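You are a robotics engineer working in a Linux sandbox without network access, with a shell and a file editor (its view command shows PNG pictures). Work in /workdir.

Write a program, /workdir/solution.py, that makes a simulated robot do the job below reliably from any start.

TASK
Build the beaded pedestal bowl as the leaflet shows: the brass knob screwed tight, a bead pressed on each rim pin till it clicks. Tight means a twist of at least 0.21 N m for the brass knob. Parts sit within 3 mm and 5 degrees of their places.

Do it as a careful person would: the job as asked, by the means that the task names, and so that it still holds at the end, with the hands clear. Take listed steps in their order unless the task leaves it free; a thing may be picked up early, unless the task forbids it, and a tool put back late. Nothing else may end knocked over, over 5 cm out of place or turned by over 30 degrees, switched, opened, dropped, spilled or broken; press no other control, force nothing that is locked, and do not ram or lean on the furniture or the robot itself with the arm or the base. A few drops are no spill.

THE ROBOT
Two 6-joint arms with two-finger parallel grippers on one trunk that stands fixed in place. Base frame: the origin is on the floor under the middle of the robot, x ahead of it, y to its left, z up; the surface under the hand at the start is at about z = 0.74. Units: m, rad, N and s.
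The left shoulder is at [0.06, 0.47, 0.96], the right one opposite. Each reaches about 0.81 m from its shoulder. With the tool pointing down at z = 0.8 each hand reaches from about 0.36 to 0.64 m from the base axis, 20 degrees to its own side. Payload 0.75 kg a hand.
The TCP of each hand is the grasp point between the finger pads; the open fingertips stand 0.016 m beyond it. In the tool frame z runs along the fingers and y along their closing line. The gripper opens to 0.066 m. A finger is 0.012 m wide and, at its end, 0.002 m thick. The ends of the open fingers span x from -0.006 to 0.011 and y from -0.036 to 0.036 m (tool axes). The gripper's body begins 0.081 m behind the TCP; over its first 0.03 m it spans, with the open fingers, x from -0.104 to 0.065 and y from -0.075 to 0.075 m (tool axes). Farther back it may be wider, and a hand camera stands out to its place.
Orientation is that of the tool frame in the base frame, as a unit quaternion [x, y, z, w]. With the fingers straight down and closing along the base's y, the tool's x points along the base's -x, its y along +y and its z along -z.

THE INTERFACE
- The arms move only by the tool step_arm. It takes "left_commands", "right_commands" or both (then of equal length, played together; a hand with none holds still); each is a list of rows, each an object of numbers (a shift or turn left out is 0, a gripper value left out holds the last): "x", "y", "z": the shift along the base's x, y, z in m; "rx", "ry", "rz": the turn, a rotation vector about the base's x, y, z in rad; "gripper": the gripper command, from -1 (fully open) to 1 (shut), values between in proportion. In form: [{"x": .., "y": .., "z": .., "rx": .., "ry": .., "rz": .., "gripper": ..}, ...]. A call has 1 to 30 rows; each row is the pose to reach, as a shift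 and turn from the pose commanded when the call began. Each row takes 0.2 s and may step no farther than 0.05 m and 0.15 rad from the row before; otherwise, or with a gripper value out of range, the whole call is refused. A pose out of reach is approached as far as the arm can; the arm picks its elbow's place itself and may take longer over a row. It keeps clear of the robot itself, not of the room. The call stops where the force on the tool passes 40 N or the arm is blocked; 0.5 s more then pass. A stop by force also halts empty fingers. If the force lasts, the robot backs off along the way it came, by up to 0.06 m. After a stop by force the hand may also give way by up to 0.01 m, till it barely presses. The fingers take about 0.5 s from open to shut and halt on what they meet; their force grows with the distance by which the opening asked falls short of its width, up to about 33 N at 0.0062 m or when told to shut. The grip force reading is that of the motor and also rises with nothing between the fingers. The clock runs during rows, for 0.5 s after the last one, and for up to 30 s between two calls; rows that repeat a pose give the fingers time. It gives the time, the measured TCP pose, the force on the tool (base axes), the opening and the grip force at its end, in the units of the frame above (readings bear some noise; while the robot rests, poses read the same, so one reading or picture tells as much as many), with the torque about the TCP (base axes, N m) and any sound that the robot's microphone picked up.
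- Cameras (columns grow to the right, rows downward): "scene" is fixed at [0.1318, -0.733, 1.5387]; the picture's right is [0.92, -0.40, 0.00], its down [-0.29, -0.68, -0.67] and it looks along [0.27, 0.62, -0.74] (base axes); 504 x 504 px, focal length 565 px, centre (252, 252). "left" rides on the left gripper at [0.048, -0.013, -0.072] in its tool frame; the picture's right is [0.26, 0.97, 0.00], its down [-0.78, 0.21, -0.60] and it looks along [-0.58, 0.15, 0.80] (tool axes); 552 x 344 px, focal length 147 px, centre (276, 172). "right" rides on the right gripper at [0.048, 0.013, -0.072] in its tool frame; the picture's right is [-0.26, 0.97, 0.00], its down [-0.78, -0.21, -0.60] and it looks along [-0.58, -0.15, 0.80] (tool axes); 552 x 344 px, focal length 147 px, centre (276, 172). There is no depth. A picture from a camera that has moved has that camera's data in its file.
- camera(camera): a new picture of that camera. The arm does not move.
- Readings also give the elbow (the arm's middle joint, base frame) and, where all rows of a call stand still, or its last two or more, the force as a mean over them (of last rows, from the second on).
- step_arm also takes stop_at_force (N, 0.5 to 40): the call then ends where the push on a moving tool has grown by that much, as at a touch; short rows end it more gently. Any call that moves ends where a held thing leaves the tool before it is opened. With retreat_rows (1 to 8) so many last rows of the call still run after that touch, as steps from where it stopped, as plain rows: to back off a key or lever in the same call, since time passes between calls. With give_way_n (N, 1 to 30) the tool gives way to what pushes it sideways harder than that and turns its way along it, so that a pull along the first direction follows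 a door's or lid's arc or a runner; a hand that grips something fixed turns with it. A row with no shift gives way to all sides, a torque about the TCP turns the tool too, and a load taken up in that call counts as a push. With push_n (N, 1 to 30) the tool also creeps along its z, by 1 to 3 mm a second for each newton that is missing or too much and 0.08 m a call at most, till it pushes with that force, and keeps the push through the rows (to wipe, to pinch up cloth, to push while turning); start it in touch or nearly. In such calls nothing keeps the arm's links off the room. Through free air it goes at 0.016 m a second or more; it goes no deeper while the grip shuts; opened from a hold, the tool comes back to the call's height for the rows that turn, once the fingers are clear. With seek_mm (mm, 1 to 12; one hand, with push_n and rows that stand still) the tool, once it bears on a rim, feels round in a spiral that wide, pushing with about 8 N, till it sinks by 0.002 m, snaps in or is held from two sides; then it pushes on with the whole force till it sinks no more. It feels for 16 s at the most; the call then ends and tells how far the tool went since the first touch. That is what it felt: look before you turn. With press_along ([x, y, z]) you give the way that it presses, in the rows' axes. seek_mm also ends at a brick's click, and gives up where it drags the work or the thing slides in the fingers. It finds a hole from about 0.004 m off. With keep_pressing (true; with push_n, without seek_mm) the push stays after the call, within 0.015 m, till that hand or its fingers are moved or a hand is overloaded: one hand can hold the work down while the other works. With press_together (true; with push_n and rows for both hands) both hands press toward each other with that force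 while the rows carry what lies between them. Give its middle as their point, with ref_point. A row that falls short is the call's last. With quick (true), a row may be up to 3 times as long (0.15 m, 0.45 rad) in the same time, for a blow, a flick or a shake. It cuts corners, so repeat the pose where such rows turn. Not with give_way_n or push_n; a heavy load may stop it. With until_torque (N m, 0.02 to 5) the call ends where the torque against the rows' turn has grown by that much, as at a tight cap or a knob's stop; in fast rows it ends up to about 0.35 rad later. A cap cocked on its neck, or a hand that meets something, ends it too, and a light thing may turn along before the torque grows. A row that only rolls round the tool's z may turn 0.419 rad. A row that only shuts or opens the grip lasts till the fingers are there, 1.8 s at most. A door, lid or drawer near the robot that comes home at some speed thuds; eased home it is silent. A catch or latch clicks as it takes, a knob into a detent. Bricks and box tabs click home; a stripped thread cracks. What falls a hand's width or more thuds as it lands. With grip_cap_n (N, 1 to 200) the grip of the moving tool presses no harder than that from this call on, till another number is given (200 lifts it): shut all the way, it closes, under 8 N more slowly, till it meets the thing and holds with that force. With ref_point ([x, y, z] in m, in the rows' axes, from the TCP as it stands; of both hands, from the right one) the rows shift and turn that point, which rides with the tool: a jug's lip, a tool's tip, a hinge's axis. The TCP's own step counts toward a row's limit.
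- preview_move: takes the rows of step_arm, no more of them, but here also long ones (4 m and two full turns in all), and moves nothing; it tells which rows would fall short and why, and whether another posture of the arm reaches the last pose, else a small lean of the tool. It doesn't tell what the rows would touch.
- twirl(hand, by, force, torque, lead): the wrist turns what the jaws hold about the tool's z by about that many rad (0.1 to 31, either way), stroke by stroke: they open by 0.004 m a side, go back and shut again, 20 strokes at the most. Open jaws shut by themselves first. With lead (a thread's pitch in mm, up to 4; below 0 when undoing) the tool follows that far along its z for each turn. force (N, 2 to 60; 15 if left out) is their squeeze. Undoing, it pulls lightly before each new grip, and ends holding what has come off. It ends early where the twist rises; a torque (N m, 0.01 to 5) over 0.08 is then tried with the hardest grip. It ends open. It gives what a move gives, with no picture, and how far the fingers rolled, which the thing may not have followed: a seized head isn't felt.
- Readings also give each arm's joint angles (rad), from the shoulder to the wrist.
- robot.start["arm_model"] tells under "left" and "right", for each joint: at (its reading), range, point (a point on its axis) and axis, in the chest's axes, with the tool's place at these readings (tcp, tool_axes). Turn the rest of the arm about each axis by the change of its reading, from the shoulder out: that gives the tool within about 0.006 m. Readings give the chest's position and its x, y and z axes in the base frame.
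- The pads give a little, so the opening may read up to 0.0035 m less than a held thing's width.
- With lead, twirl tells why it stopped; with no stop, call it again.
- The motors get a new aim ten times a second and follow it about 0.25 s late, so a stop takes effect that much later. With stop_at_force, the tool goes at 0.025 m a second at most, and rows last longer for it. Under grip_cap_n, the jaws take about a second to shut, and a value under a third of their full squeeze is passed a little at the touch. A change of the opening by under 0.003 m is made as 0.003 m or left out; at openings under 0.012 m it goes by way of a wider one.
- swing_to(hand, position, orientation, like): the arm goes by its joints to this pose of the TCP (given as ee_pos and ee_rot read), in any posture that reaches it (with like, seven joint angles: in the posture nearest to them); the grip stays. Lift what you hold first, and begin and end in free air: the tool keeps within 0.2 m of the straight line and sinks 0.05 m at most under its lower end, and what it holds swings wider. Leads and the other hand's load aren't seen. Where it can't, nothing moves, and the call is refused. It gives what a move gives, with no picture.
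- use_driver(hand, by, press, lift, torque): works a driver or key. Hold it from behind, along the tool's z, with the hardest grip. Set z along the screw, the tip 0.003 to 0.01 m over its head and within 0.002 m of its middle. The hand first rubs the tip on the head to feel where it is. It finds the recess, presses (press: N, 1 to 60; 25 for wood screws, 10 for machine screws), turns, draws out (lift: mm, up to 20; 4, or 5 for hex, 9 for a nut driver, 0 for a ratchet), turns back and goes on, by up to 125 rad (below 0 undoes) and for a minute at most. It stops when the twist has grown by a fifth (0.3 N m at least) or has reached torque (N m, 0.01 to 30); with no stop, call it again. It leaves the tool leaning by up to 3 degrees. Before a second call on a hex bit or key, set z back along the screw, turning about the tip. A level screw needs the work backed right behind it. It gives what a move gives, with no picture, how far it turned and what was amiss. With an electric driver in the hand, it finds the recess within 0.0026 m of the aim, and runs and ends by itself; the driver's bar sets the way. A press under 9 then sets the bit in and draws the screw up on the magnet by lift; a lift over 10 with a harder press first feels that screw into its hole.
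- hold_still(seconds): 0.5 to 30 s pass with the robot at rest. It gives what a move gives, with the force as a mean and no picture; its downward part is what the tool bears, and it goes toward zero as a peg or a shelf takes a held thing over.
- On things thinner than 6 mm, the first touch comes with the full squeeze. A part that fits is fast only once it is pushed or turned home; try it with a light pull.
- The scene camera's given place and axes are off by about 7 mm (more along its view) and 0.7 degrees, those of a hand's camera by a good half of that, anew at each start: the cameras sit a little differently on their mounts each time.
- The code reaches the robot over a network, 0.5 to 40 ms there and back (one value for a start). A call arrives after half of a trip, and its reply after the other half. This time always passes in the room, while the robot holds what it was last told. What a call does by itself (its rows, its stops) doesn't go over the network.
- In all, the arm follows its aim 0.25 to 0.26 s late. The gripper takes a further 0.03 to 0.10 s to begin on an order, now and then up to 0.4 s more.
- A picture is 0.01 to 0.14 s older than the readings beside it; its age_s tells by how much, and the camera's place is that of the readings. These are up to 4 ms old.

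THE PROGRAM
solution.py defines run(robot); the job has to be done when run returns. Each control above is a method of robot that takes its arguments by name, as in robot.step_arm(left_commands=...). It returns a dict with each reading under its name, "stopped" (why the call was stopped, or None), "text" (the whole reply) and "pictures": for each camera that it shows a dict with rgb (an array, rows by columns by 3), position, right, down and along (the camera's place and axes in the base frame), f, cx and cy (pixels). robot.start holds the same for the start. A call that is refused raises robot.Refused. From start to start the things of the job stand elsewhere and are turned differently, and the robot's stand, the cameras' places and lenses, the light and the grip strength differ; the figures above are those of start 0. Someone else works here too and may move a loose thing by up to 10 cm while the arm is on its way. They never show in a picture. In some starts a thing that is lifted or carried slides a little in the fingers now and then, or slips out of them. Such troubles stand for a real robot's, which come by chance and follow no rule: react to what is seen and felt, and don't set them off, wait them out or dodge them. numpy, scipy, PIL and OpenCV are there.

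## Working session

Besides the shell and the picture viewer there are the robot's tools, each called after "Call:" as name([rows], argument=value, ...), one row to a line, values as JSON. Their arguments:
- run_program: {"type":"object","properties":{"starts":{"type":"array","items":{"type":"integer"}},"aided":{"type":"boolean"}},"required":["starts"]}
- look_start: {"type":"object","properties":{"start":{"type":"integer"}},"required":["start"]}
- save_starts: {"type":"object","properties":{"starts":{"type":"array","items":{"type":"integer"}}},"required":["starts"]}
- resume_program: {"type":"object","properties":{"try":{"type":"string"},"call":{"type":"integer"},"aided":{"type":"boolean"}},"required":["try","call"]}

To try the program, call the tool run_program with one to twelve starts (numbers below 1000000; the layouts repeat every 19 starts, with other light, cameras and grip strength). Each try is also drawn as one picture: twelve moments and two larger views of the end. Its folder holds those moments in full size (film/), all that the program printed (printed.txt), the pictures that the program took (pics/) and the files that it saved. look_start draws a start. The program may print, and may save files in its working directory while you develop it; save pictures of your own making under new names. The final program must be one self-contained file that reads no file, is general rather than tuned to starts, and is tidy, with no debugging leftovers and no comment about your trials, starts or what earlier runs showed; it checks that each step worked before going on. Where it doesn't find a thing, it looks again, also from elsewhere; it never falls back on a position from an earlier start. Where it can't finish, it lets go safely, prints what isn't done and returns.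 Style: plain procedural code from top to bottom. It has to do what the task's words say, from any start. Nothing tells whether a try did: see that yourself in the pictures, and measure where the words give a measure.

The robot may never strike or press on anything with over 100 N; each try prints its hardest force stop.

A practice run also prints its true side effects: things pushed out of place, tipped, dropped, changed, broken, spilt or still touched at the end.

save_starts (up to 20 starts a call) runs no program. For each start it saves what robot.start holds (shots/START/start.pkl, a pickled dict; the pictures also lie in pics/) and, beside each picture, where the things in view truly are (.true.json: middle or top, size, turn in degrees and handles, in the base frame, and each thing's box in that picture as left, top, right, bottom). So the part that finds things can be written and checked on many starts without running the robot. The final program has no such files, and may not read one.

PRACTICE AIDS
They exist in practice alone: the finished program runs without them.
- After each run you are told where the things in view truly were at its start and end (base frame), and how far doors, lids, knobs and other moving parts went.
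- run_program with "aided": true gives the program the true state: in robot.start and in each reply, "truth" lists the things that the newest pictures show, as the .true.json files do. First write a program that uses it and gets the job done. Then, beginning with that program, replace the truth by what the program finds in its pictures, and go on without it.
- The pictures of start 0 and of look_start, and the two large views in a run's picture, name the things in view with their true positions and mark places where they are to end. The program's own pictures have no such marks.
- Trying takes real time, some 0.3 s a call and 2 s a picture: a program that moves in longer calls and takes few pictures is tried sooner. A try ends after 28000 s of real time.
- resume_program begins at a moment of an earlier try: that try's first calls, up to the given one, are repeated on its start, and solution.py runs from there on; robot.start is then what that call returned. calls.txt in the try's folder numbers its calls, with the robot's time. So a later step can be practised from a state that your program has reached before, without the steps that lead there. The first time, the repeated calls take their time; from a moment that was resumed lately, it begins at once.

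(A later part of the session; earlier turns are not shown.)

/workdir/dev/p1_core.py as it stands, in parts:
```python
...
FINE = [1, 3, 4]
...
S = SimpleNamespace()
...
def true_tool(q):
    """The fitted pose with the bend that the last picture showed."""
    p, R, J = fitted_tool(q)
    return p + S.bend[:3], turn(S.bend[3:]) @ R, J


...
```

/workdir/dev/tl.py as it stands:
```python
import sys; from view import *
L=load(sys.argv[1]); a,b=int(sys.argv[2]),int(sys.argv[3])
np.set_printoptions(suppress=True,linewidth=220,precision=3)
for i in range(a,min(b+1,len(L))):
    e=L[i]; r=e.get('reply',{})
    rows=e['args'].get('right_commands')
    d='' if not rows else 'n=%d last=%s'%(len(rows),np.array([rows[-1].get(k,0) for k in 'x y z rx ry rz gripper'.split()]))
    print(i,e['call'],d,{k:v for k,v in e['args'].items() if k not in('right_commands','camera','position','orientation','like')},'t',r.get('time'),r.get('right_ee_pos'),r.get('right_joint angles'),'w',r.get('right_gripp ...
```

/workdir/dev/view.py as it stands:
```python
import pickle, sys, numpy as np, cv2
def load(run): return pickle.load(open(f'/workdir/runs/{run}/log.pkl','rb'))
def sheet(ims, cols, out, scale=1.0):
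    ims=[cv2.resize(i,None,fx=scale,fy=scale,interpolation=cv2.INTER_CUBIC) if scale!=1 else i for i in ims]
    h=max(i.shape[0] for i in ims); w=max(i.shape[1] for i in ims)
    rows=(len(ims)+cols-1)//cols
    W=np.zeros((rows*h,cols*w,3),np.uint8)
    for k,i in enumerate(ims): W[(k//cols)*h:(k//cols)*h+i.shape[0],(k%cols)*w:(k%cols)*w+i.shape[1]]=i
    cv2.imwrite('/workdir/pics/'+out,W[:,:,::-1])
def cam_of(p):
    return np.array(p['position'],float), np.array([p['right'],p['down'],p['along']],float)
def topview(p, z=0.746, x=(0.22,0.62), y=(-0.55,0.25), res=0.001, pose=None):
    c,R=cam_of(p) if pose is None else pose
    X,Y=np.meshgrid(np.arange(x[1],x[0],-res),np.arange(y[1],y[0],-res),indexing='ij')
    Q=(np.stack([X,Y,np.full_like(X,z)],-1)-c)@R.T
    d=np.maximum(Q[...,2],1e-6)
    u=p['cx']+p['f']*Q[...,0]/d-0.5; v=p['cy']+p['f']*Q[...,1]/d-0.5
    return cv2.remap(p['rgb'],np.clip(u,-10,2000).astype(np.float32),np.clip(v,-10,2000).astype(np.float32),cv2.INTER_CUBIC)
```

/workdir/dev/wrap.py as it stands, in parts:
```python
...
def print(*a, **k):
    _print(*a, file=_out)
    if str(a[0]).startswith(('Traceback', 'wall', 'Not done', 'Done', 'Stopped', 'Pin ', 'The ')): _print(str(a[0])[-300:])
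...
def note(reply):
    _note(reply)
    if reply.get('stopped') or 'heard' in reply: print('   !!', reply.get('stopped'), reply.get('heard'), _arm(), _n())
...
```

Call:
run_program(starts=[30,31,32,33,34,35,36,37])

```text
start 30: the program ran to its end; ended at 1758 s after 918 calls; force stops 0; side effects: none; picture: runs/039_start30/film.png
truly, at the start (base frame, m): marble plinth middle [0.453, -0.147, 0.801], turned -90.0 degrees; flared foot middle [0.318, -0.022, 0.772], turned -90.0 degrees; wooden collar middle [0.303, -0.117, 0.759], turned -90.0 degrees; fluted dish middle [0.453, 0.108, 0.781], turned -90.0 degrees; brass knob middle [0.303, -0.197, 0.756], turned -90.0 degrees; rim bead middle [0.313, -0.287, 0.766], turned -90.0 degrees; rim bead middle [0.313, -0.339, 0.766], turned -90.0 degrees; rim bead middle [0.313, -0.391, 0.766], turned -90.0 degrees; rim bead middle [0.313, -0.443, 0.766], turned -90.0 degrees; rim bead middle [0.383, -0.287, 0.766], turned -90.0 degrees; rim bead middle [0.383, -0.339, 0.766], turned -90.0 degrees; rim bead middle [0.383, -0.391, 0.766], turned -90.0 degrees; rim bead middle [0.383, -0.443, 0.766], turned -90.0 degrees; rim bead middle [0.453, -0.287, 0.766], turned -90.0 degrees; rim bead middle [0.453, -0.339, 0.766], turned -90.0 degrees; rim bead middle [0.453, -0.391, 0.766], turned -90.0 degrees
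truly, at the end (base frame, m): marble plinth middle [0.453, -0.149, 0.801], turned -94.0 degrees; flared foot middle [0.454, -0.149, 0.79], turned -95.0 degrees; wooden collar middle [0.453, -0.149, 0.829], turned -94.0 degrees; fluted dish middle [0.452, -0.149, 0.877], turned -96.0 degrees; brass knob middle [0.453, -0.149, 0.856], turned -158.0 degrees; rim bead middle [0.313, -0.287, 0.766], turned -90.0 degrees; rim bead middle [0.313, -0.339, 0.766], turned -90.0 degrees; rim bead middle [0.313, -0.391, 0.766], turned -90.0 degrees; rim bead middle [0.531, -0.158, 0.909], turned 118.0 degrees; rim bead middle [0.383, -0.287, 0.766], turned -90.0 degrees; rim bead middle [0.383, -0.339, 0.766], turned -90.0 degrees; rim bead middle [0.383, -0.391, 0.766], turned -90.0 degrees; rim bead middle [0.383, -0.443, 0.766], turned -90.0 degrees; rim bead middle [0.453, -0.287, 0.766], turned -90.0 degrees; rim bead middle [0.453, -0.339, 0.766], turned -90.0 degrees; rim bead middle [0.453, -0.391, 0.766], turned -90.0 degrees
The foot slipped out of the fingers.
The knob slipped out of the fingers.
The bead slipped out of the fingers.
Not done: bead 4, bead 7, bead 10, bead 2, bead 3, bead 5, bead 6, bead 8, bead 9, bead 11, bead 12
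wall 1978 cpu 170

start 31: the program ran to its end; ended at 293 s after 176 calls; force stops 0; side effects: none; picture: runs/039_start31/film.png
truly, at the start (base frame, m): marble plinth middle [0.453, -0.147, 0.801], turned -90.0 degrees; flared foot middle [0.318, -0.022, 0.772], turned -90.0 degrees; wooden collar middle [0.303, -0.117, 0.759], turned -90.0 degrees; fluted dish middle [0.453, 0.108, 0.781], turned -90.0 degrees; brass knob middle [0.303, -0.197, 0.756], turned -90.0 degrees; rim bead middle [0.313, -0.287, 0.766], turned -90.0 degrees; rim bead middle [0.313, -0.339, 0.766], turned -90.0 degrees; rim bead middle [0.313, -0.391, 0.766], turned -90.0 degrees; rim bead middle [0.313, -0.443, 0.766], turned -90.0 degrees; rim bead middle [0.383, -0.287, 0.766], turned -90.0 degrees; rim bead middle [0.383, -0.339, 0.766], turned -90.0 degrees; rim bead middle [0.383, -0.391, 0.766], turned -90.0 degrees; rim bead middle [0.383, -0.443, 0.766], turned -90.0 degrees; rim bead middle [0.453, -0.287, 0.766], turned -90.0 degrees; rim bead middle [0.453, -0.339, 0.766], turned -90.0 degrees; rim bead middle [0.453, -0.391, 0.766], turned -90.0 degrees
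truly, at the end (base frame, m): marble plinth middle [0.453, -0.147, 0.801], turned -90.0 degrees; flared foot middle [0.453, -0.147, 0.79], turned -90.0 degrees; wooden collar middle [0.453, -0.148, 0.829], turned -90.0 degrees; fluted dish middle [0.454, -0.147, 0.878], turned -90.0 degrees; brass knob middle [0.371, -0.182, 0.756], turned -91.0 degrees; rim bead middle [0.313, -0.287, 0.766], turned -90.0 degrees; rim bead middle [0.313, -0.339, 0.766], turned -90.0 degrees; rim bead middle [0.313, -0.391, 0.766], turned -90.0 degrees; rim bead middle [0.313, -0.443, 0.766], turned -90.0 degrees; rim bead middle [0.383, -0.287, 0.766], turned -90.0 degrees; rim bead middle [0.383, -0.339, 0.766], turned -90.0 degrees; rim bead middle [0.383, -0.391, 0.766], turned -90.0 degrees; rim bead middle [0.383, -0.443, 0.766], turned -90.0 degrees; rim bead middle [0.453, -0.287, 0.766], turned -90.0 degrees; rim bead middle [0.453, -0.339, 0.766], turned -90.0 degrees; rim bead middle [0.453, -0.391, 0.766], turned -90.0 degrees
Stopped: row 1 steps farther than a row can; nothing moved.
Not done: knob, bead 1, bead 4, bead 7, bead 10, bead 2, bead 3, bead 5, bead 6, bead 8, bead 9, bead 11, bead 12
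wall 295 cpu 33

start 32: the program ran to its end; ended at 849 s after 477 calls; force stops 0; side effects: none; picture: runs/039_start32/film.png
truly, at the start (base frame, m): marble plinth middle [0.453, -0.147, 0.801], turned -90.0 degrees; flared foot middle [0.318, -0.022, 0.772], turned -90.0 degrees; wooden collar middle [0.303, -0.117, 0.759], turned -90.0 degrees; fluted dish middle [0.453, 0.108, 0.781], turned -90.0 degrees; brass knob middle [0.303, -0.197, 0.756], turned -90.0 degrees; rim bead middle [0.313, -0.287, 0.766], turned -90.0 degrees; rim bead middle [0.313, -0.339, 0.766], turned -90.0 degrees; rim bead middle [0.313, -0.391, 0.766], turned -90.0 degrees; rim bead middle [0.313, -0.443, 0.766], turned -90.0 degrees; rim bead middle [0.383, -0.287, 0.766], turned -90.0 degrees; rim bead middle [0.383, -0.339, 0.766], turned -90.0 degrees; rim bead middle [0.383, -0.391, 0.766], turned -90.0 degrees; rim bead middle [0.383, -0.443, 0.766], turned -90.0 degrees; rim bead middle [0.453, -0.287, 0.766], turned -90.0 degrees; rim bead middle [0.453, -0.339, 0.766], turned -90.0 degrees; rim bead middle [0.453, -0.391, 0.766], turned -90.0 degrees
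truly, at the end (base frame, m): marble plinth middle [0.453, -0.15, 0.801], turned -93.0 degrees; flared foot middle [0.453, -0.15, 0.79], turned -93.0 degrees; wooden collar middle [0.452, -0.15, 0.829], turned -92.0 degrees; fluted dish middle [0.453, -0.15, 0.877], turned -91.0 degrees; brass knob middle [0.453, -0.15, 0.856], turned 169.0 degrees; rim bead middle [0.313, -0.287, 0.766], turned -90.0 degrees; rim bead middle [0.313, -0.339, 0.766], turned -90.0 degrees; rim bead middle [0.313, -0.391, 0.766], turned -90.0 degrees; rim bead middle [0.532, -0.151, 0.909], turned -152.0 degrees; rim bead middle [0.383, -0.287, 0.766], turned -90.0 degrees; rim bead middle [0.383, -0.339, 0.766], turned -90.0 degrees; rim bead middle [0.383, -0.391, 0.766], turned -90.0 degrees; rim bead middle [0.383, -0.443, 0.766], turned -90.0 degrees; rim bead middle [0.453, -0.287, 0.766], turned -90.0 degrees; rim bead middle [0.453, -0.339, 0.766], turned -90.0 degrees; rim bead middle [0.453, -0.391, 0.766], turned -90.0 degrees
The dish slipped out of the fingers.
The knob slipped out of the fingers.
Not done: bead 4, bead 7, bead 10, bead 2, bead 3, bead 5, bead 6, bead 8, bead 9, bead 11, bead 12
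wall 1057 cpu 69

start 33: the program ran to its end; ended at 661 s after 384 calls; force stops 0; side effects: none; picture: runs/039_start33/film.png
truly, at the start (base frame, m): marble plinth middle [0.453, -0.147, 0.801], turned -90.0 degrees; flared foot middle [0.318, -0.022, 0.772], turned -90.0 degrees; wooden collar middle [0.303, -0.117, 0.759], turned -90.0 degrees; fluted dish middle [0.453, 0.108, 0.781], turned -90.0 degrees; brass knob middle [0.303, -0.197, 0.756], turned -90.0 degrees; rim bead middle [0.313, -0.287, 0.766], turned -90.0 degrees; rim bead middle [0.313, -0.339, 0.766], turned -90.0 degrees; rim bead middle [0.313, -0.391, 0.766], turned -90.0 degrees; rim bead middle [0.313, -0.443, 0.766], turned -90.0 degrees; rim bead middle [0.383, -0.287, 0.766], turned -90.0 degrees; rim bead middle [0.383, -0.339, 0.766], turned -90.0 degrees; rim bead middle [0.383, -0.391, 0.766], turned -90.0 degrees; rim bead middle [0.383, -0.443, 0.766], turned -90.0 degrees; rim bead middle [0.453, -0.287, 0.766], turned -90.0 degrees; rim bead middle [0.453, -0.339, 0.766], turned -90.0 degrees; rim bead middle [0.453, -0.391, 0.766], turned -90.0 degrees
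truly, at the end (base frame, m): marble plinth middle [0.452, -0.148, 0.801], turned -90.0 degrees; flared foot middle [0.452, -0.148, 0.79], turned -90.0 degrees; wooden collar middle [0.452, -0.148, 0.829], turned -91.0 degrees; fluted dish middle [0.452, -0.148, 0.877], turned -89.0 degrees; brass knob middle [0.452, -0.148, 0.856], turned -66.0 degrees; rim bead middle [0.313, -0.287, 0.766], turned -90.0 degrees; rim bead middle [0.313, -0.339, 0.766], turned -90.0 degrees; rim bead middle [0.313, -0.391, 0.766], turned -90.0 degrees; rim bead middle [0.531, -0.147, 0.909], turned 132.0 degrees; rim bead middle [0.383, -0.287, 0.766], turned -90.0 degrees; rim bead middle [0.383, -0.339, 0.766], turned -90.0 degrees; rim bead middle [0.383, -0.391, 0.766], turned -90.0 degrees; rim bead middle [0.45, -0.069, 0.909], turned -135.0 degrees; rim bead middle [0.453, -0.287, 0.766], turned -90.0 degrees; rim bead middle [0.453, -0.339, 0.766], turned -90.0 degrees; rim bead middle [0.453, -0.391, 0.766], turned -90.0 degrees
The collar slipped out of the fingers.
The bead slipped out of the fingers.
Not done: bead 7, bead 10, bead 2, bead 3, bead 5, bead 6, bead 8, bead 9, bead 11, bead 12
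wall 939 cpu 32

start 34: the program ran to its end; ended at 718 s after 397 calls; force stops 0; side effects: none; picture: runs/039_start34/film.png
truly, at the start (base frame, m): marble plinth middle [0.455, -0.15, 0.801], turned -90.0 degrees; flared foot middle [0.32, -0.025, 0.772], turned -90.0 degrees; wooden collar middle [0.305, -0.12, 0.759], turned -90.0 degrees; fluted dish middle [0.456, 0.105, 0.781], turned -90.0 degrees; brass knob middle [0.305, -0.2, 0.756], turned -90.0 degrees; rim bead middle [0.314, -0.29, 0.766], turned -90.0 degrees; rim bead middle [0.314, -0.342, 0.766], turned -90.0 degrees; rim bead middle [0.314, -0.394, 0.766], turned -90.0 degrees; rim bead middle [0.313, -0.446, 0.766], turned -90.0 degrees; rim bead middle [0.384, -0.29, 0.766], turned -90.0 degrees; rim bead middle [0.384, -0.342, 0.766], turned -90.0 degrees; rim bead middle [0.384, -0.394, 0.766], turned -90.0 degrees; rim bead middle [0.383, -0.446, 0.766], turned -90.0 degrees; rim bead middle [0.454, -0.29, 0.766], turned -90.0 degrees; rim bead middle [0.454, -0.342, 0.766], turned -90.0 degrees; rim bead middle [0.454, -0.394, 0.766], turned -90.0 degrees
truly, at the end (base frame, m): marble plinth middle [0.455, -0.151, 0.801], turned -91.0 degrees; flared foot middle [0.455, -0.15, 0.79], turned -91.0 degrees; fluted dish middle [0.456, -0.15, 0.877], turned -89.0 degrees; brass knob middle [0.455, -0.151, 0.856], turned -63.0 degrees; rim bead middle [0.314, -0.29, 0.766], turned -90.0 degrees; rim bead middle [0.314, -0.342, 0.766], turned -90.0 degrees; rim bead middle [0.314, -0.394, 0.766], turned -90.0 degrees; rim bead middle [0.535, -0.148, 0.909], turned -165.0 degrees; rim bead middle [0.384, -0.29, 0.766], turned -90.0 degrees; rim bead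 middle [0.384, -0.342, 0.766], turned -90.0 degrees; rim bead middle [0.384, -0.394, 0.766], turned -90.0 degrees; rim bead middle [0.454, -0.071, 0.909], turned -134.0 degrees; rim bead middle [0.454, -0.29, 0.766], turned -90.0 degrees; rim bead middle [0.454, -0.342, 0.766], turned -90.0 degrees; rim bead middle [0.454, -0.394, 0.766], turned -90.0 degrees; rim bead middle [0.453, -0.446, 0.766], turned -90.0 degrees
The knob slipped out of the fingers.
The bead slipped out of the fingers.
Not done: bead 7, bead 10, bead 2, bead 3, bead 5, bead 6, bead 8, bead 9, bead 11, bead 12
wall 946 cpu 31

start 35: the program ran to its end; ended at 863 s after 473 calls; force stops 0; side effects: none; picture: runs/039_start35/film.png
truly, at the start (base frame, m): marble plinth middle [0.457, -0.158, 0.801], turned -90.0 degrees; flared foot middle [0.322, -0.032, 0.772], turned -90.0 degrees; wooden collar middle [0.307, -0.127, 0.759], turned -90.0 degrees; fluted dish middle [0.458, 0.097, 0.781], turned -90.0 degrees; brass knob middle [0.307, -0.207, 0.756], turned -90.0 degrees; rim bead middle [0.316, -0.297, 0.766], turned -90.0 degrees; rim bead middle [0.316, -0.349, 0.766], turned -90.0 degrees; rim bead middle [0.316, -0.401, 0.766], turned -90.0 degrees; rim bead middle [0.315, -0.453, 0.766], turned -90.0 degrees; rim bead middle [0.386, -0.297, 0.766], turned -90.0 degrees; rim bead middle [0.386, -0.349, 0.766], turned -90.0 degrees; rim bead middle [0.386, -0.401, 0.766], turned -90.0 degrees; rim bead middle [0.385, -0.453, 0.766], turned -90.0 degrees; rim bead middle [0.456, -0.298, 0.766], turned -90.0 degrees; rim bead middle [0.456, -0.35, 0.766], turned -90.0 degrees; rim bead middle [0.456, -0.402, 0.766], turned -90.0 degrees
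truly, at the end (base frame, m): marble plinth middle [0.456, -0.158, 0.801], turned -91.0 degrees; flared foot middle [0.456, -0.158, 0.79], turned -90.0 degrees; wooden collar middle [0.457, -0.158, 0.829], turned -91.0 degrees; fluted dish middle [0.457, -0.158, 0.877], turned -91.0 degrees; brass knob middle [0.456, -0.158, 0.856], turned -65.0 degrees; rim bead middle [0.316, -0.297, 0.766], turned -90.0 degrees; rim bead middle [0.316, -0.349, 0.766], turned -90.0 degrees; rim bead middle [0.316, -0.401, 0.766], turned -90.0 degrees; rim bead middle [0.878, -0.253, 0.75], turned -108.0 degrees; rim bead middle [0.386, -0.297, 0.766], turned -90.0 degrees; rim bead middle [0.386, -0.349, 0.766], turned -90.0 degrees; rim bead middle [0.386, -0.401, 0.766], turned -90.0 degrees; rim bead middle [0.536, -0.16, 0.909], turned 8.0 degrees; rim bead middle [0.456, -0.298, 0.766], turned -90.0 degrees; rim bead middle [0.456, -0.35, 0.766], turned -90.0 degrees; rim bead middle [0.456, -0.402, 0.766], turned -90.0 degrees
The foot slipped out of the fingers.
The bead slipped out of the fingers.
The bead slipped out of the fingers.
Not done: bead 7, bead 10, bead 2, bead 3, bead 5, bead 6, bead 8, bead 9, bead 11, bead 12
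wall 1044 cpu 53

start 36: the program ran to its end; ended at 232 s after 137 calls; force stops 0; side effects: none; picture: runs/039_start36/film.png
truly, at the start (base frame, m): marble plinth middle [0.453, -0.147, 0.801], turned -90.0 degrees; flared foot middle [0.318, -0.022, 0.772], turned -90.0 degrees; wooden collar middle [0.303, -0.117, 0.759], turned -90.0 degrees; fluted dish middle [0.453, 0.108, 0.781], turned -90.0 degrees; brass knob middle [0.303, -0.197, 0.756], turned -90.0 degrees; rim bead middle [0.313, -0.287, 0.766], turned -90.0 degrees; rim bead middle [0.313, -0.339, 0.766], turned -90.0 degrees; rim bead middle [0.313, -0.391, 0.766], turned -90.0 degrees; rim bead middle [0.313, -0.443, 0.766], turned -90.0 degrees; rim bead middle [0.383, -0.287, 0.766], turned -90.0 degrees; rim bead middle [0.383, -0.339, 0.766], turned -90.0 degrees; rim bead middle [0.383, -0.391, 0.766], turned -90.0 degrees; rim bead middle [0.383, -0.443, 0.766], turned -90.0 degrees; rim bead middle [0.453, -0.287, 0.766], turned -90.0 degrees; rim bead middle [0.453, -0.339, 0.766], turned -90.0 degrees; rim bead middle [0.453, -0.391, 0.766], turned -90.0 degrees
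truly, at the end (base frame, m): marble plinth middle [0.453, -0.147, 0.801], turned -90.0 degrees; flared foot middle [0.454, -0.147, 0.79], turned -90.0 degrees; wooden collar middle [0.098, -0.184, 0.059], turned -111.0 degrees; fluted dish middle [0.453, 0.108, 0.781], turned -90.0 degrees; brass knob middle [0.303, -0.197, 0.756], turned -90.0 degrees; rim bead middle [0.313, -0.287, 0.766], turned -90.0 degrees; rim bead middle [0.313, -0.339, 0.766], turned -90.0 degrees; rim bead middle [0.313, -0.391, 0.766], turned -90.0 degrees; rim bead middle [0.313, -0.443, 0.766], turned -90.0 degrees; rim bead middle [0.383, -0.287, 0.766], turned -90.0 degrees; rim bead middle [0.383, -0.339, 0.766], turned -90.0 degrees; rim bead middle [0.383, -0.391, 0.766], turned -90.0 degrees; rim bead middle [0.383, -0.443, 0.766], turned -90.0 degrees; rim bead middle [0.453, -0.287, 0.766], turned -90.0 degrees; rim bead middle [0.453, -0.339, 0.766], turned -90.0 degrees; rim bead middle [0.453, -0.391, 0.766], turned -90.0 degrees
The collar slipped out of the fingers.
Stopped: the collar was not found.
Not done: collar, dish, knob, bead 1, bead 4, bead 7, bead 10, bead 2, bead 3, bead 5, bead 6, bead 8, bead 9, bead 11, bead 12
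wall 265 cpu 21

start 37: the program ran to its end; ended at 680 s after 383 calls; force stops 0; side effects: none; picture: runs/039_start37/film.png
truly, at the start (base frame, m): marble plinth middle [0.453, -0.147, 0.801], turned -90.0 degrees; flared foot middle [0.318, -0.022, 0.772], turned -90.0 degrees; wooden collar middle [0.303, -0.117, 0.759], turned -90.0 degrees; fluted dish middle [0.453, 0.108, 0.781], turned -90.0 degrees; brass knob middle [0.303, -0.197, 0.756], turned -90.0 degrees; rim bead middle [0.313, -0.287, 0.766], turned -90.0 degrees; rim bead middle [0.313, -0.339, 0.766], turned -90.0 degrees; rim bead middle [0.313, -0.391, 0.766], turned -90.0 degrees; rim bead middle [0.313, -0.443, 0.766], turned -90.0 degrees; rim bead middle [0.383, -0.287, 0.766], turned -90.0 degrees; rim bead middle [0.383, -0.339, 0.766], turned -90.0 degrees; rim bead middle [0.383, -0.391, 0.766], turned -90.0 degrees; rim bead middle [0.383, -0.443, 0.766], turned -90.0 degrees; rim bead middle [0.453, -0.287, 0.766], turned -90.0 degrees; rim bead middle [0.453, -0.339, 0.766], turned -90.0 degrees; rim bead middle [0.453, -0.391, 0.766], turned -90.0 degrees
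truly, at the end (base frame, m): marble plinth middle [0.452, -0.148, 0.801], turned -91.0 degrees; flared foot middle [0.452, -0.148, 0.79], turned -89.0 degrees; wooden collar middle [0.452, -0.148, 0.829], turned -90.0 degrees; fluted dish middle [0.452, -0.148, 0.877], turned -92.0 degrees; brass knob middle [0.452, -0.148, 0.856], turned -64.0 degrees; rim bead middle [0.313, -0.287, 0.766], turned -90.0 degrees; rim bead middle [0.313, -0.339, 0.766], turned -90.0 degrees; rim bead middle [0.313, -0.391, 0.766], turned -90.0 degrees; rim bead middle [0.531, -0.151, 0.909], turned 176.0 degrees; rim bead middle [0.383, -0.287, 0.766], turned -90.0 degrees; rim bead middle [0.383, -0.339, 0.766], turned -90.0 degrees; rim bead middle [0.383, -0.391, 0.766], turned -90.0 degrees; rim bead middle [0.383, -0.443, 0.766], turned -90.0 degrees; rim bead middle [0.453, -0.287, 0.766], turned -90.0 degrees; rim bead middle [0.453, -0.339, 0.766], turned -90.0 degrees; rim bead middle [0.453, -0.391, 0.766], turned -90.0 degrees
The foot slipped out of the fingers.
The knob slipped out of the fingers.
The bead slipped out of the fingers.
Not done: bead 4, bead 7, bead 10, bead 2, bead 3, bead 5, bead 6, bead 8, bead 9, bead 11, bead 12
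wall 949 cpu 32
```

```bash
cd /workdir; python dev/sum.py 039 | grep -v "places_round\|fit_any\|confirm" | sed 's/array//g; s/  */ /g' | cut -c1-130
```

```text
== 039_start30
 INJ drop foot tcp base [0.3174, -0.0181, 0.9089]
 !! injected slip None tcp [-83.1 128.3 162.4] w 0.0 F [0.1, 1.4, -3.1] STOP #37
 The foot slipped out of the fingers.
 fell_into_place False [-84. 127. 106.] #38
 search [('foot', ([-84. , 126.1, 44.8]), ([-0., 0., 1.]))] #55
 foot d[0.1 0.6 4.4] T[-0.2 -0.3 -6. ]
 dish d[2.3 5.5 8.7] T[-0.9 -0.3 -6.5]
 INJ drop knob tcp base [0.3002, -0.1932, 0.9617]
 !! injected slip None tcp [-100.3 -47.6 215.3] w 0.0 F [0.6, 0.6, -4.2] STOP #146
 The knob slipped out of the fingers.
 fell_into_place False [-98. -48. 193.] #147
 search [('knob', ([-86.2, 4.2, 8.6]), ([ 0.04, -0.08, -1. ]))] #166
 plan_rest tcp [ 126. -176. 19.] lean [36. 17.] tilt 92 #181
 search [('knob', ([ 128.7, -166.4, 13.9]), ([-0.39, 0.92, -0.03]))] #206
 plan_rest tcp [ 125. -174. 28.] lean [36. 15.] tilt 44 #217
 search [('knob', ([ 126.3, -178.2, 11.5]), ([-0., 0., 1.]))] #241
 INJ drop bead tcp base [0.4717, -0.2352, 0.9599]
 !! injected slip None tcp [ 69.3 -88.5 212. ] w 0.0 F [-5.4, -1.5, -0.4] STOP #384
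 The bead slipped out of the fingers.
 fell_into_place False [ 70. -83. 194.] #385
 search [('bead', ([ -7.6, -50.6, 10. ]), ([-0.01, 0.01, 1. ]))] #402
 plan_rest tcp [ 123. -273. 20.] lean [-31. 12.] tilt 9 #417
 search [('bead', ([ 119.2, -279.7, 10. ]), ([-0.01, -0.02, 1. ]))] #444
 plan_rest tcp [ 122. -273. 18.] lean [-32. 9.] tilt 102 #489
 search [('bead', ([ 119.6, -279.4, 11. ]), ([-0.23, -0.97, -0.08]))] #516
 plan_rest tcp [ 122. -273. 17.] lean [-38. 9.] tilt 36 #527
 search [('bead', ([ 115.3, -276.7, 11. ]), ([-0.45, -0.24, 0.86]))] #553
 plan_rest tcp [ 124. -171. 16.] lean [29. 16.] tilt 3 #563
 search [('bead', ([100.4, -87.9, 10.8]), ([-0.45, 0.88, 0.17]))] #629
 plan_rest tcp [ 123. -171. 16.] lean [29. 15.] tilt 75 #641
 search [('bead', ([ 119.6, -162.7, 11.2]), ([-0.4 , 0.91, 0.05]))] #665
 plan_rest tcp [ 124. -173. 18.] lean [36. 16.] tilt 46 #673
 search [('bead', ([ 124.5, -164.2, 10.9]), ([-0.18, 0.68, 0.71]))] #697
 plan_rest tcp [ 122. -273. 16.] lean [-38. 9.] tilt 9 #708
 search [('bead', ([ 119. , -280.4, 9.9]), ([-0.02, 0.02, 1. ]))] #736
 plan_rest tcp [ 122. -273. 18.] lean [-32. 8.] tilt 102 #786
 search [('bead', ([ 121.2, -280.2, 11.1]), ([-0.3 , -0.94, -0.16]))] #812
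 plan_rest tcp [ 122. -273. 19.] lean [-32. 10.] tilt 45 #822
 search [('bead', ([ 121.6, -282.6, 11.2]), ([-0.02, -0.76, 0.64]))] #848
 plan_rest tcp [ 120. -170. 19.] lean [45. -1.] tilt 2 #859
 search [('bead', ([ 121.3, -164.4, 10. ]), ([-0., -0., 1.]))] #884
 Not done: bead 4, bead 7, bead 10, bead 2, bead 3, bead 5, bead 6, bead 8, bead 9, bead 11, bead 12
 snaps [14.8] withstands ['0.30'] ['wall 1978']
== 039_start31
 INJ moved knob (-0.035, -0.035, 0.0)
 search [('knob', ([-31.7, -34.1, 11.6]), ([0.03, 0.02, 1. ]))] #145
 Stopped: row 1 steps farther than a row can; nothing moved.
 Not done: knob, bead 1, bead 4, bead 7, bead 10, bead 2, bead 3, bead 5, bead 6, bead 8, bead 9, bead 11, bead 12
 snaps [] withstands [] ['wall 295']
== 039_start32
 search [('foot', ([-91.9, 220.1, 44.7]), ([-0., -0., 1.]))] #45
 INJ drop dish tcp base [0.4224, 0.0153, 0.8806]
 !! injected slip None tcp [ 22.8 156.9 133.1] w 0.0 F [6.8, 8.5, -2.3] STOP #124
 The dish slipped out of the fingers.
 fell_into_place False [ 41. 226. 86.] #125
 search [('dish', ([ 46.3, 245.5, 55.4]), ([0.01, 0.02, 1. ]))] #141
 search [('dish', ([ 46.3, 245.4, 55.4]), ([0.01, 0.02, 1. ]))] #158
 search [('dish', ([ 46.3, 245.4, 55.5]), ([0.01, 0.02, 1. ]))] #176
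 search [('dish', ([ 46.2, 245.4, 55.3]), ([0.01, 0.02, 1. ]))] #193
 search [('dish', ([ 46.3, 245.4, 55.5]), ([0.01, 0.02, 1. ]))] #210
 INJ drop knob tcp base [0.429, -0.1844, 0.9582]
 !! injected slip None tcp [ 26.8 -43.6 212.9] w 0.0 F [-4.8, -4.3, -1.7] STOP #255
 The knob slipped out of the fingers.
 fell_into_place False [ 28. -44. 190.] #256
 search [('knob', ([-69.6, -13.2, 11.4]), ([0.03, 0.03, 1. ]))] #276
 plan_rest tcp [ 120. -169. 21.] lean [15. -1.] tilt 2 #287
 search [('knob', ([ 119.3, -163.6, 11.6]), ([-0. , 0.01, 1. ]))] #312
 Not done: bead 4, bead 7, bead 10, bead 2, bead 3, bead 5, bead 6, bead 8, bead 9, bead 11, bead 12
 snaps [22.8] withstands ['0.30'] ['wall 1057']
== 039_start33
 foot d[2. 0.2 2.7] T[-0.1 0.1 -4.4]
 INJ drop collar tcp base [0.3141, -0.1124, 0.8682]
 !! injected slip None tcp [-93.7 36.3 122.5] w 0.0 F [3.1, 4.0, -1.8] STOP #71
 The collar slipped out of the fingers.
 fell_into_place False [-95. 33. 100.] #72
 search [('collar', ([-95.1, 33. , 13.1]), ([-0. , -0.02, 1. ]))] #91
 INJ drop bead tcp base [0.3527, -0.4775, 0.9598]
 !! injected slip None tcp [ -48.8 -326.9 214.3] w 0.0 F [1.3, -0.9, -3.6] STOP #296
 The bead slipped out of the fingers.
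 fell_into_place False [ -53. -324. 196.] #297
 search [('bead', ([ -59.8, -313.6, 10.8]), ([0. , 0.02, 1. ]))] #314
 Not done: bead 7, bead 10, bead 2, bead 3, bead 5, bead 6, bead 8, bead 9, bead 11, bead 12
 snaps [13.7, 18.1] withstands ['0.34'] ['wall 939']
== 039_start34
 INJ drop knob tcp base [0.3046, -0.1991, 0.8568]
 !! injected slip None tcp [-99.6 -49. 110.4] w 0.0 F [0.3, 0.4, -4.3] STOP #127
 The knob slipped out of the fingers.
 fell_into_place False [-98. -49. 89.] #128
 search [('knob', ([-98.3, -46.5, 11.4]), ([ 0.01, -0. , 1. ]))] #150
 knob d[0.2 0.1 0.8] T[-1.7 -0.2 -5.8]
 INJ drop bead tcp base [0.3186, -0.4497, 0.7929]
 !! injected slip None tcp [ -84.4 -299.8 47. ] w 0.0 F [2.9, -0.1, -3.2] STOP #297
 The bead slipped out of the fingers.
 fell_into_place False [ -88. -296. 28.] #298
 search [('bead', ([ -89.3, -296.3, 20.5]), ([0.02, 0.03, 1. ]))] #321
 bead d[0.8 0.2 2.2] T[ -0.4 0.4 -10.9]
 Not done: bead 7, bead 10, bead 2, bead 3, bead 5, bead 6, bead 8, bead 9, bead 11, bead 12
 snaps [10.4, 25.9] withstands ['0.29'] ['wall 946']
== 039_start35
 INJ drop foot tcp base [0.3229, -0.0298, 0.8145]
 !! injected slip None tcp [-83.6 127.3 70. ] w 0.0 F [-0.2, -1.2, -4.8] STOP #32
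 The foot slipped out of the fingers.
 fell_into_place False [-85. 125. 14.] #33
 search [('foot', ([-85.5, 124. , 44.8]), ([0., 0., 1.]))] #52
 INJ drop bead tcp base [0.4154, -0.3664, 0.9585]
 !! injected slip None tcp [ 10.3 -208.7 212.3] w 0.0 F [-5.9, -1.2, -1.1] STOP #262
 The bead slipped out of the fingers.
 fell_into_place False [ 9. -205. 194.] #263
 search [] #333
 INJ drop bead tcp base [0.5322, -0.1682, 0.9586]
 !! injected slip None tcp [128.1 -10.8 213.2] w 0.0 F [-8.2, -5.1, -0.6] STOP #348
 The bead slipped out of the fingers.
 fell_into_place False [130. -2. 152.] #356
 search [('bead', ([ 70.2, -21.5, 111.4]), ([-0.76, 0.39, 0.52]))] #376
 plan_rest tcp [ 120. -280. 20.] lean [-26. 5.] tilt 13 #383
 search [('bead', ([ 117. , -280.5, 10. ]), ([ 0.01, -0.04, 1. ]))] #409
 Not done: bead 7, bead 10, bead 2, bead 3, bead 5, bead 6, bead 8, bead 9, bead 11, bead 12
 snaps [13.2, 9.5] withstands ['0.39'] ['wall 1044']
== 039_start36
 INJ drop collar tcp base [0.4556, -0.1518, 0.9053]
 !! injected slip thud tcp [ 51.1 -3.5 159. ] w 0.0 F [-7.4, -5.3, -0.5] STOP #68
 The collar slipped out of the fingers.
 fell_into_place False [50. 0. 70.] #76
 search [] #136
 Stopped: the collar was not found.
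 Not done: collar, dish, knob, bead 1, bead 4, bead 7, bead 10, bead 2, bead 3, bead 5, bead 6, bead 8, bead 9, bead 11, bead 12
 snaps [] withstands [] ['wall 265']
== 039_start37
 INJ drop foot tcp base [0.3333, -0.0254, 0.9416]
 !! injected slip None tcp [-67.3 122.4 191.2] w 0.0 F [-0.7, 0.3, 1.5] STOP #35
 The foot slipped out of the fingers.
 fell_into_place False [-67. 122. 134.] #36
 search [('foot', ([-73.3, 123.8, 44.7]), ([0., 0., 1.]))] #53
 foot d[0.2 0.6 3. ] T[-0.5 -0.4 -6.6]
 collar d[0.4 1.1 0.9] F[-0.1 -0.8 -3.2] T[-0.1 -0.8 -7.6]
 INJ drop knob tcp base [0.2997, -0.1969, 0.7866]
 !! injected slip None tcp [-101.8 -49.3 38.6] w 0.0 F [3.5, 3.2, -4.2] STOP #154
 The knob slipped out of the fingers.
 fell_into_place False [-100. -50. 18.] #155
 search [('knob', ([-100.1, -50.1, 11.2]), ([0.01, 0.01, 1. ]))] #176
 INJ drop bead tcp base [0.3489, -0.4679, 0.9379]
 !! injected slip None tcp [ -55.8 -322.7 190.4] w 0.0 F [2.0, 0.1, -2.3] STOP #327
 The bead slipped out of the fingers.
 fell_into_place False [ -60. -319. 172.] #328
 search [('bead', ([ -71.1, -311.1, 10. ]), ([0.01, 0.02, 1. ]))] #348
 Not done: bead 4, bead 7, bead 10, bead 2, bead 3, bead 5, bead 6, bead 8, bead 9, bead 11, bead 12
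 snaps [20.3] withstands ['0.36'] ['wall 949']
```

View /workdir/runs/038_start29/film.png

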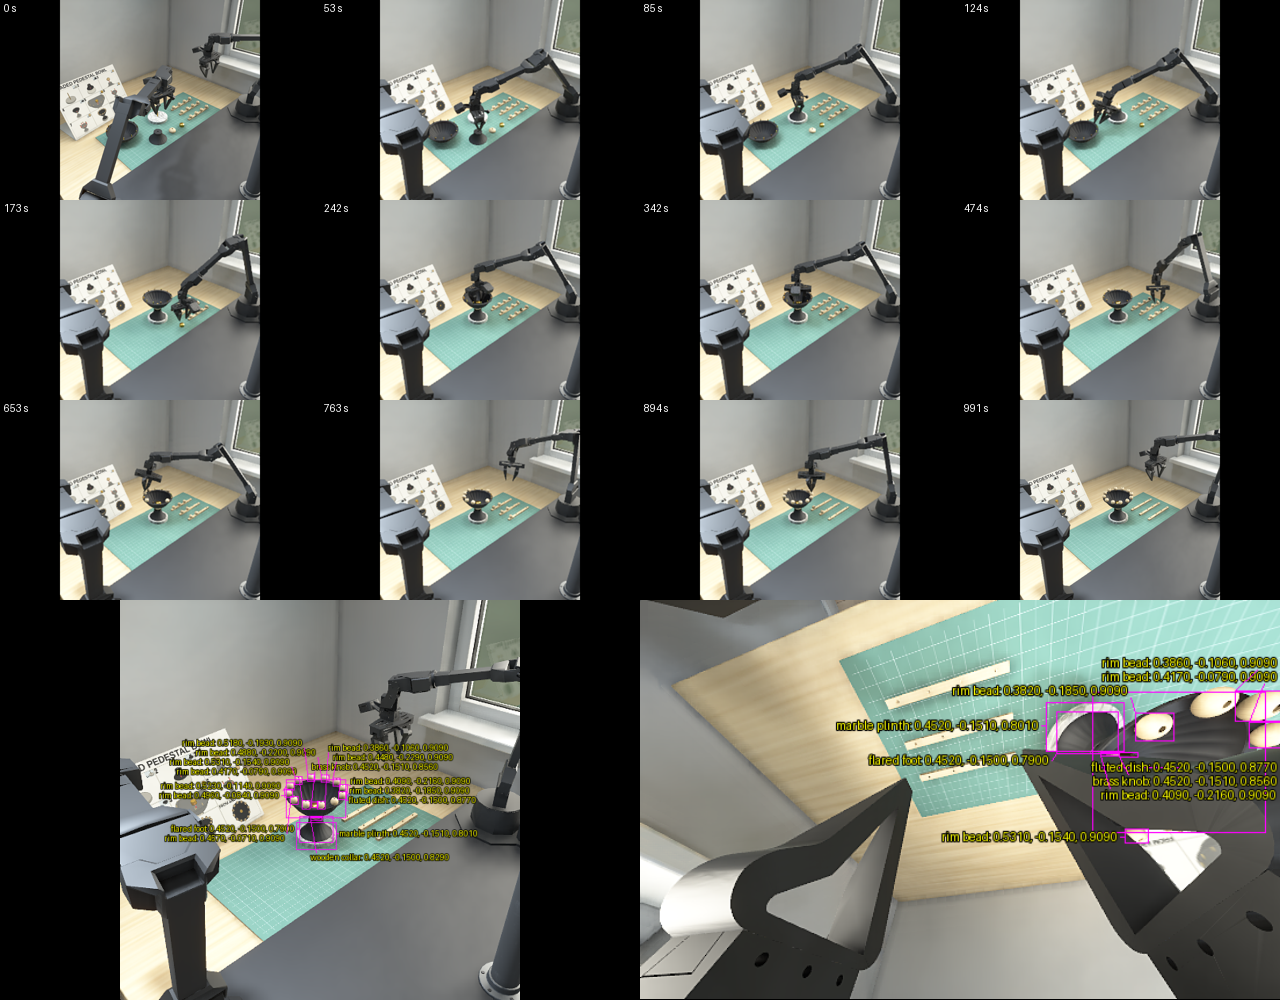

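```bash
cd /workdir; tail -8 runs/039_start31/trace.txt | cut -c1-200; python - <<'E'
import pickle,numpy as np
L=pickle.load(open('/workdir/runs/039_start31/log.pkl','rb'))
for i,e in enumerate(L):
    if 'refused' in e:
        for j in range(i-4,i+2):
            x=L[j]; print(j,x['call'],len(x['args'].get('right_commands',[])),x.get('reply',{}).get('right_joint angles'),x.get('refused'))
        print([{k:round(v,3) for k,v in r.items()} for r in e['args']['right_commands'][:3]])
E
grep -n "#1[4-9][0-9]$\|#2[01][0-9]$" runs/039_start32/trace.txt | grep -v places_round | cut -c1-170 | head -14
```

```text
plan_grip knob lean [  5. -39.] yaw -173 #145
confirm knob True p [-32.  -34.5   0.6] tilt [1.5 1.1] sw -0.20 out 0.88 ring nan pins nan n 63 #148
confirm knob True p [-32.  -34.5   0.6] tilt [1.5 1.1] sw -0.22 out 0.90 ring nan pins nan n 65 #150
settle miss [-41.5  -8.   57.6] step [ 304.7 -839.4   89.9] tcp [-81.  -43.4  75.7] w 42.7 F [-1.3, -1.9, 2.9]  #157
places_round knob [-32. -35.   0.] -> [] #170
Stopped: row 1 steps farther than a row can; nothing moved.
Not done: knob, bead 1, bead 4, bead 7, bead 10, bead 2, bead 3, bead 5, bead 6, bead 8, bead 9, bead 11, bead 12
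wall 295 cpu 33
171 swing_to 0 [1.248, -0.969, 0.0, 2.412, -2.733, -0.147, 0.094] None
172 step_arm 30 [0.922, -0.784, 0.0, 2.3, -2.166, 0.218, 2.496] None
173 step_arm 22 [0.716, 0.557, 0.0, 1.096, -2.861, 1.234, 1.639] None
174 camera 0 None None
175 step_arm 30 None row 1 steps farther than a row can; nothing moved
176 step_arm 30 None row 1 steps farther than a row can; nothing moved
[{'x': 0.015, 'y': 0.014, 'z': -0.01, 'rx': -0.0, 'ry': 0.104, 'rz': 0.146, 'gripper': -1.0}, {'x': 0.028, 'y': 0.028, 'z': -0.023, 'rx': 0.011, 'ry': 0.216, 'rz': 0.286, 'gripper': -1.0}, {'x': 0.039, 'y': 0.042, 'z': -0.038, 'rx': 0.033, 'ry': 0.337, 'rz': 0.419, 'gripper': -1.0}]
172 step_arm 30 [0.922, -0.784, 0.0, 2.3, -2.166, 0.218, 2.496] None
173 step_arm 22 [0.716, 0.557, 0.0, 1.096, -2.861, 1.234, 1.639] None
174 camera 0 None None
175 step_arm 30 None row 1 steps farther than a row can; nothing moved
176 step_arm 30 None row 1 steps farther than a row can; nothing moved
47:fit_any_way 3 views centre [ 46.3 245.5  55.4] axis [0.01 0.02 1.  ] sw -0.33 out 0.92 ring 0.71 pins 0.56 n 493 #141
48:search [('dish', array([ 46.3, 245.5,  55.4]), array([0.01, 0.02, 1.  ]))] #141
49:plan_grip dish lean [30. -8.] yaw -15 #141
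50:confirm dish True p [ 45.2 243.4   0.7] tilt [0.6 1.4] sw 0.48 out 0.80 ring 0.63 pins 0.93 n 79 #143
51:confirm dish False p [ 45.1 243.2   0.7] tilt [0.6 1.4] sw 0.76 out 0.57 ring 0.66 pins 0.92 n 56 #145
53:fit_any_way 3 views centre [ 46.3 245.4  55.4] axis [0.01 0.02 1.  ] sw -0.36 out 0.93 ring 0.74 pins 0.56 n 501 #158
54:search [('dish', array([ 46.3, 245.4,  55.4]), array([0.01, 0.02, 1.  ]))] #158
55:plan_grip dish lean [31. -8.] yaw -15 #158
56:confirm dish True p [ 45.1 243.5   0.7] tilt [0.7 1.4] sw 0.47 out 0.80 ring 0.77 pins 0.93 n 86 #160
57:confirm dish False p [ 45.1 243.3   0.7] tilt [0.7 1.4] sw 0.62 out 0.50 ring 0.69 pins 1.00 n 58 #162
59:fit_any_way 3 views centre [ 46.3 245.4  55.5] axis [0.01 0.02 1.  ] sw -0.34 out 0.94 ring 0.68 pins 0.60 n 493 #176
60:search [('dish', array([ 46.3, 245.4,  55.5]), array([0.01, 0.02, 1.  ]))] #176
61:plan_grip dish lean [31. -8.] yaw -15 #176
62:confirm dish True p [ 45.2 243.4   0.8] tilt [0.7 1.4] sw 0.55 out 0.78 ring 0.79 pins 0.93 n 86 #178Traceback (most recent call last):
  File "<stdin>", line 6, in <module>
IndexError: list index out of range
```

View /workdir/start0/pics/000_scene.png

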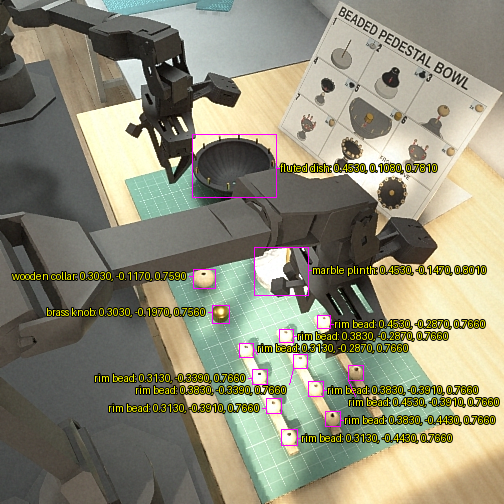

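```bash
cd /workdir; python - <<'E'
import re,glob,numpy as np
for f in sorted(glob.glob('/workdir/runs/038_*/trace.txt'))+['/workdir/runs/039_start30/trace.txt']:
    rows=[]; knob=False; pre=None
    for l in open(f):
        if l.startswith('CHECKPOINT knob'): knob=True
        m=re.match(r'see_stack True yaw ([-\d.]+) p \[(.*?)\]',l)
        if m:
            v=[float(x) for x in m.group(2).split()][:2]+[float(m.group(1))]
            if knob: rows.append(v)
            else: pre=v
    A=np.array(rows); print(f.split('/')[-2],'before knob',pre,'after',np.round(A[:3].mean(0),1),'end',np.round(A[-3:].mean(0),1))
E
```

```text
038_start18 before knob [51.0, 0.3, -0.5] after [49.8 -1.  -1. ] end [48.9 -1.5 -0.5]
038_start19 before knob [49.8, -0.4, -0.1] after [49.7 -0.2 -1. ] end [48.2 -1.5 -1.5]
038_start20 before knob [49.9, -0.6, 0.3] after [47.5 -0.2 -1.3] end [46.9 -0.4 -2.1]
038_start21 before knob [50.5, -0.2, -0.0] after [49.9 -0.4 -0.8] end [49.4 -1.3 -1.3]
038_start22 before knob [50.3, 0.2, -0.3] after [49.5 -0.4 -2.8] end [48.9 -1.7 -2.9]
038_start23 before knob [50.4, 0.0, 0.0] after [50.   0.2 -1.1] end [49.4 -0.8 -1.8]
038_start24 before knob [49.9, 1.1, 0.4] after [49.6 -0.1 -0.5] end [48.7 -0.4 -1.4]
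038_start25 before knob [51.2, 0.5, 0.1] after [50.   0.2 -1. ] end [49.6 -0.4 -1.6]
038_start26 before knob [49.8, 1.0, -0.3] after [51.6 -0.3 -3. ] end [50.9 -1.  -2.5]
038_start27 before knob [49.8, 0.3, 0.2] after [49.9 -0.9 -1.6] end [49.7 -2.2 -2.2]
038_start28 before knob [50.9, -0.1, -0.1] after [51.1 -0.5 -1.2] end [50.6 -0.8 -1.5]
038_start29 before knob [49.5, 0.4, -0.4] after [50.2 -1.6 -2.8] end [50.2 -2.1 -3.2]
039_start30 before knob [50.9, 0.5, -1.7] after [49.8 -1.7 -6. ] end [49.6 -1.6 -6.2]
```

```bash
cd /workdir/dev; cat > t26.py <<'E'
from rp import *
import re
for run in ('038_start19','038_start27','039_start31','039_start30'):
    vars(S).update(pickle.load(open('/workdir/runs/%s/state_dish.pkl'%run,'rb'))); L=load(run); out=[]
    for l in open('/workdir/runs/%s/trace.txt'%run):
        if l.startswith('settle') or l.startswith('confirm knob'):
            i=int(l.split('#')[-1])
            while L[i]['call']=='camera': i-=1
            note(L[i]['reply']); J=true_tool(S.q)[2]; arm=S.R@[0,0,0.016]; s=np.linalg.svd((J[:3]+np.cross(J[3:].T,arm).T)[:,FINE])[1]
            out.append((s[2]/s[0],i,S.q[3],S.q[4]))
    print(run,np.array(sorted(out)[:4]))
E
python t26.py; python tl.py 039_start30 559 571 | cut -c1-200
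```

```text
038_start19 [[  0.14  96.     0.42   0.59]
 [  0.22 110.     0.76   0.71]
 [  0.27 590.     0.5    0.68]
 [  0.27 623.     0.44   0.78]]
038_start27 [[  0.13  81.     0.49   0.54]
 [  0.25  95.     0.7    0.78]
 [  0.27 598.     0.39   0.76]
 [  0.27 408.     0.4    0.73]]
039_start31 [[  0.14 102.     0.55   0.56]
 [  0.16 157.    -1.28   0.55]
 [  0.17 149.    -1.28   0.55]
 [  0.17 147.    -1.27   0.56]]
039_start30 [[  0.1  414.    -1.78   0.45]
 [  0.12 170.     1.99   0.61]
 [  0.12 178.     1.94   0.59]
 [  0.14 168.     1.85   0.62]]
559 step_arm n=6 last=[-0.     0.     0.     0.     0.002 -0.     0.   ] {} t 1045.2 [0.5194, -0.4225, 0.7635] [0.105, 0.698, 0.0, 1.553, -0.002, 0.941, -0.435] w 0.0367 F [0.9, 0.1, 1.0]   
560 step_arm n=6 last=[ 0.006  0.001  0.013  0.004 -0.034 -0.001  0.   ] {} t 1047.0 [0.5214, -0.4223, 0.7651] [0.103, 0.695, 0.0, 1.553, -0.002, 0.934, -0.435] w 0.0367 F [4.2, 1.2, -4.7]   
561 step_arm n=1 last=[0. 0. 0. 0. 0. 0. 1.] {} t 1047.9 [0.5215, -0.4223, 0.7653] [0.103, 0.695, 0.0, 1.553, -0.002, 0.934, -0.436] w 0.0202 F [3.6, 1.1, 0.4]   
562 step_arm n=3 last=[ 0.003  0.     0.027  0.001 -0.007  0.006  0.   ] {} t 1049.0 [0.5224, -0.4226, 0.7891] [0.103, 0.648, 0.0, 1.545, -0.005, 0.986, -0.435] w 0.0202 F [1.1, 0.6, -5.1]   
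563 camera  {} t None None None w None F None   
564 step_arm n=8 last=[-0.001  0.005  0.171  0.004 -0.003  0.009  0.   ] {} t 1052.9 [0.5277, -0.4191, 0.959] [0.108, 0.438, 0.0, 1.292, 0.002, 1.447, -0.44] w 0.0202 F [2.2, -0.5, -4.1]   
565 step_arm n=26 last=[-0.002  0.101 -0.186  0.218  0.631 -1.528  0.   ] {} t 1058.7 [0.5275, -0.3182, 0.7897] [0.101, 0.853, 0.0, 1.269, 0.569, 1.304, 0.894] w 0.0202 F [1.3, -0.3, 2.2]   
566 camera  {} t None None None w None F None   
567 step_arm n=4 last=[ 0.006  0.    -0.017 -0.001 -0.02  -0.002  0.   ] {} t 1060.1 [0.5295, -0.3178, 0.7706] [0.101, 0.892, 0.0, 1.262, 0.576, 1.272, 0.88] w 0.0202 F [-6.6, -1.9, 3.6]   
568 step_arm n=5 last=[-0.005 -0.001 -0.011 -0.004  0.013  0.001  0.   ] {} t 1061.6 [0.5281, -0.3184, 0.7624] [0.101, 0.904, 0.0, 1.269, 0.576, 1.255, 0.867] w 0.0202 F [0.7, -0.9, 4.1]   
569 step_arm n=1 last=[ 0.     0.     0.     0.     0.     0.    -0.106] {} t 1062.6 [0.528, -0.3187, 0.7622] [0.101, 0.904, 0.0, 1.269, 0.578, 1.257, 0.864] w 0.036 F [-1.1, 0.3, 4.6]   
570 step_arm n=8 last=[ 0.038 -0.073  0.206  0.008 -0.039  0.011  0.   ] {} t 1065.0 [0.5666, -0.3905, 0.9484] [-0.037, 0.801, 0.0, 0.81, 0.529, 1.806, 1.033] w 0.0364 F [2.3, -0.2, -2.9]   
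571 step_arm n=25 last=[-0.07   0.048 -0.085 -0.197 -1.029  1.745 -1.   ] {} t 1070.6 [0.4967, -0.3456, 0.8842] [0.194, 0.298, 0.0, 1.819, 0.276, 0.782, -0.878] w 0.0659 F [0.9, -0.2, 2.2]   
```

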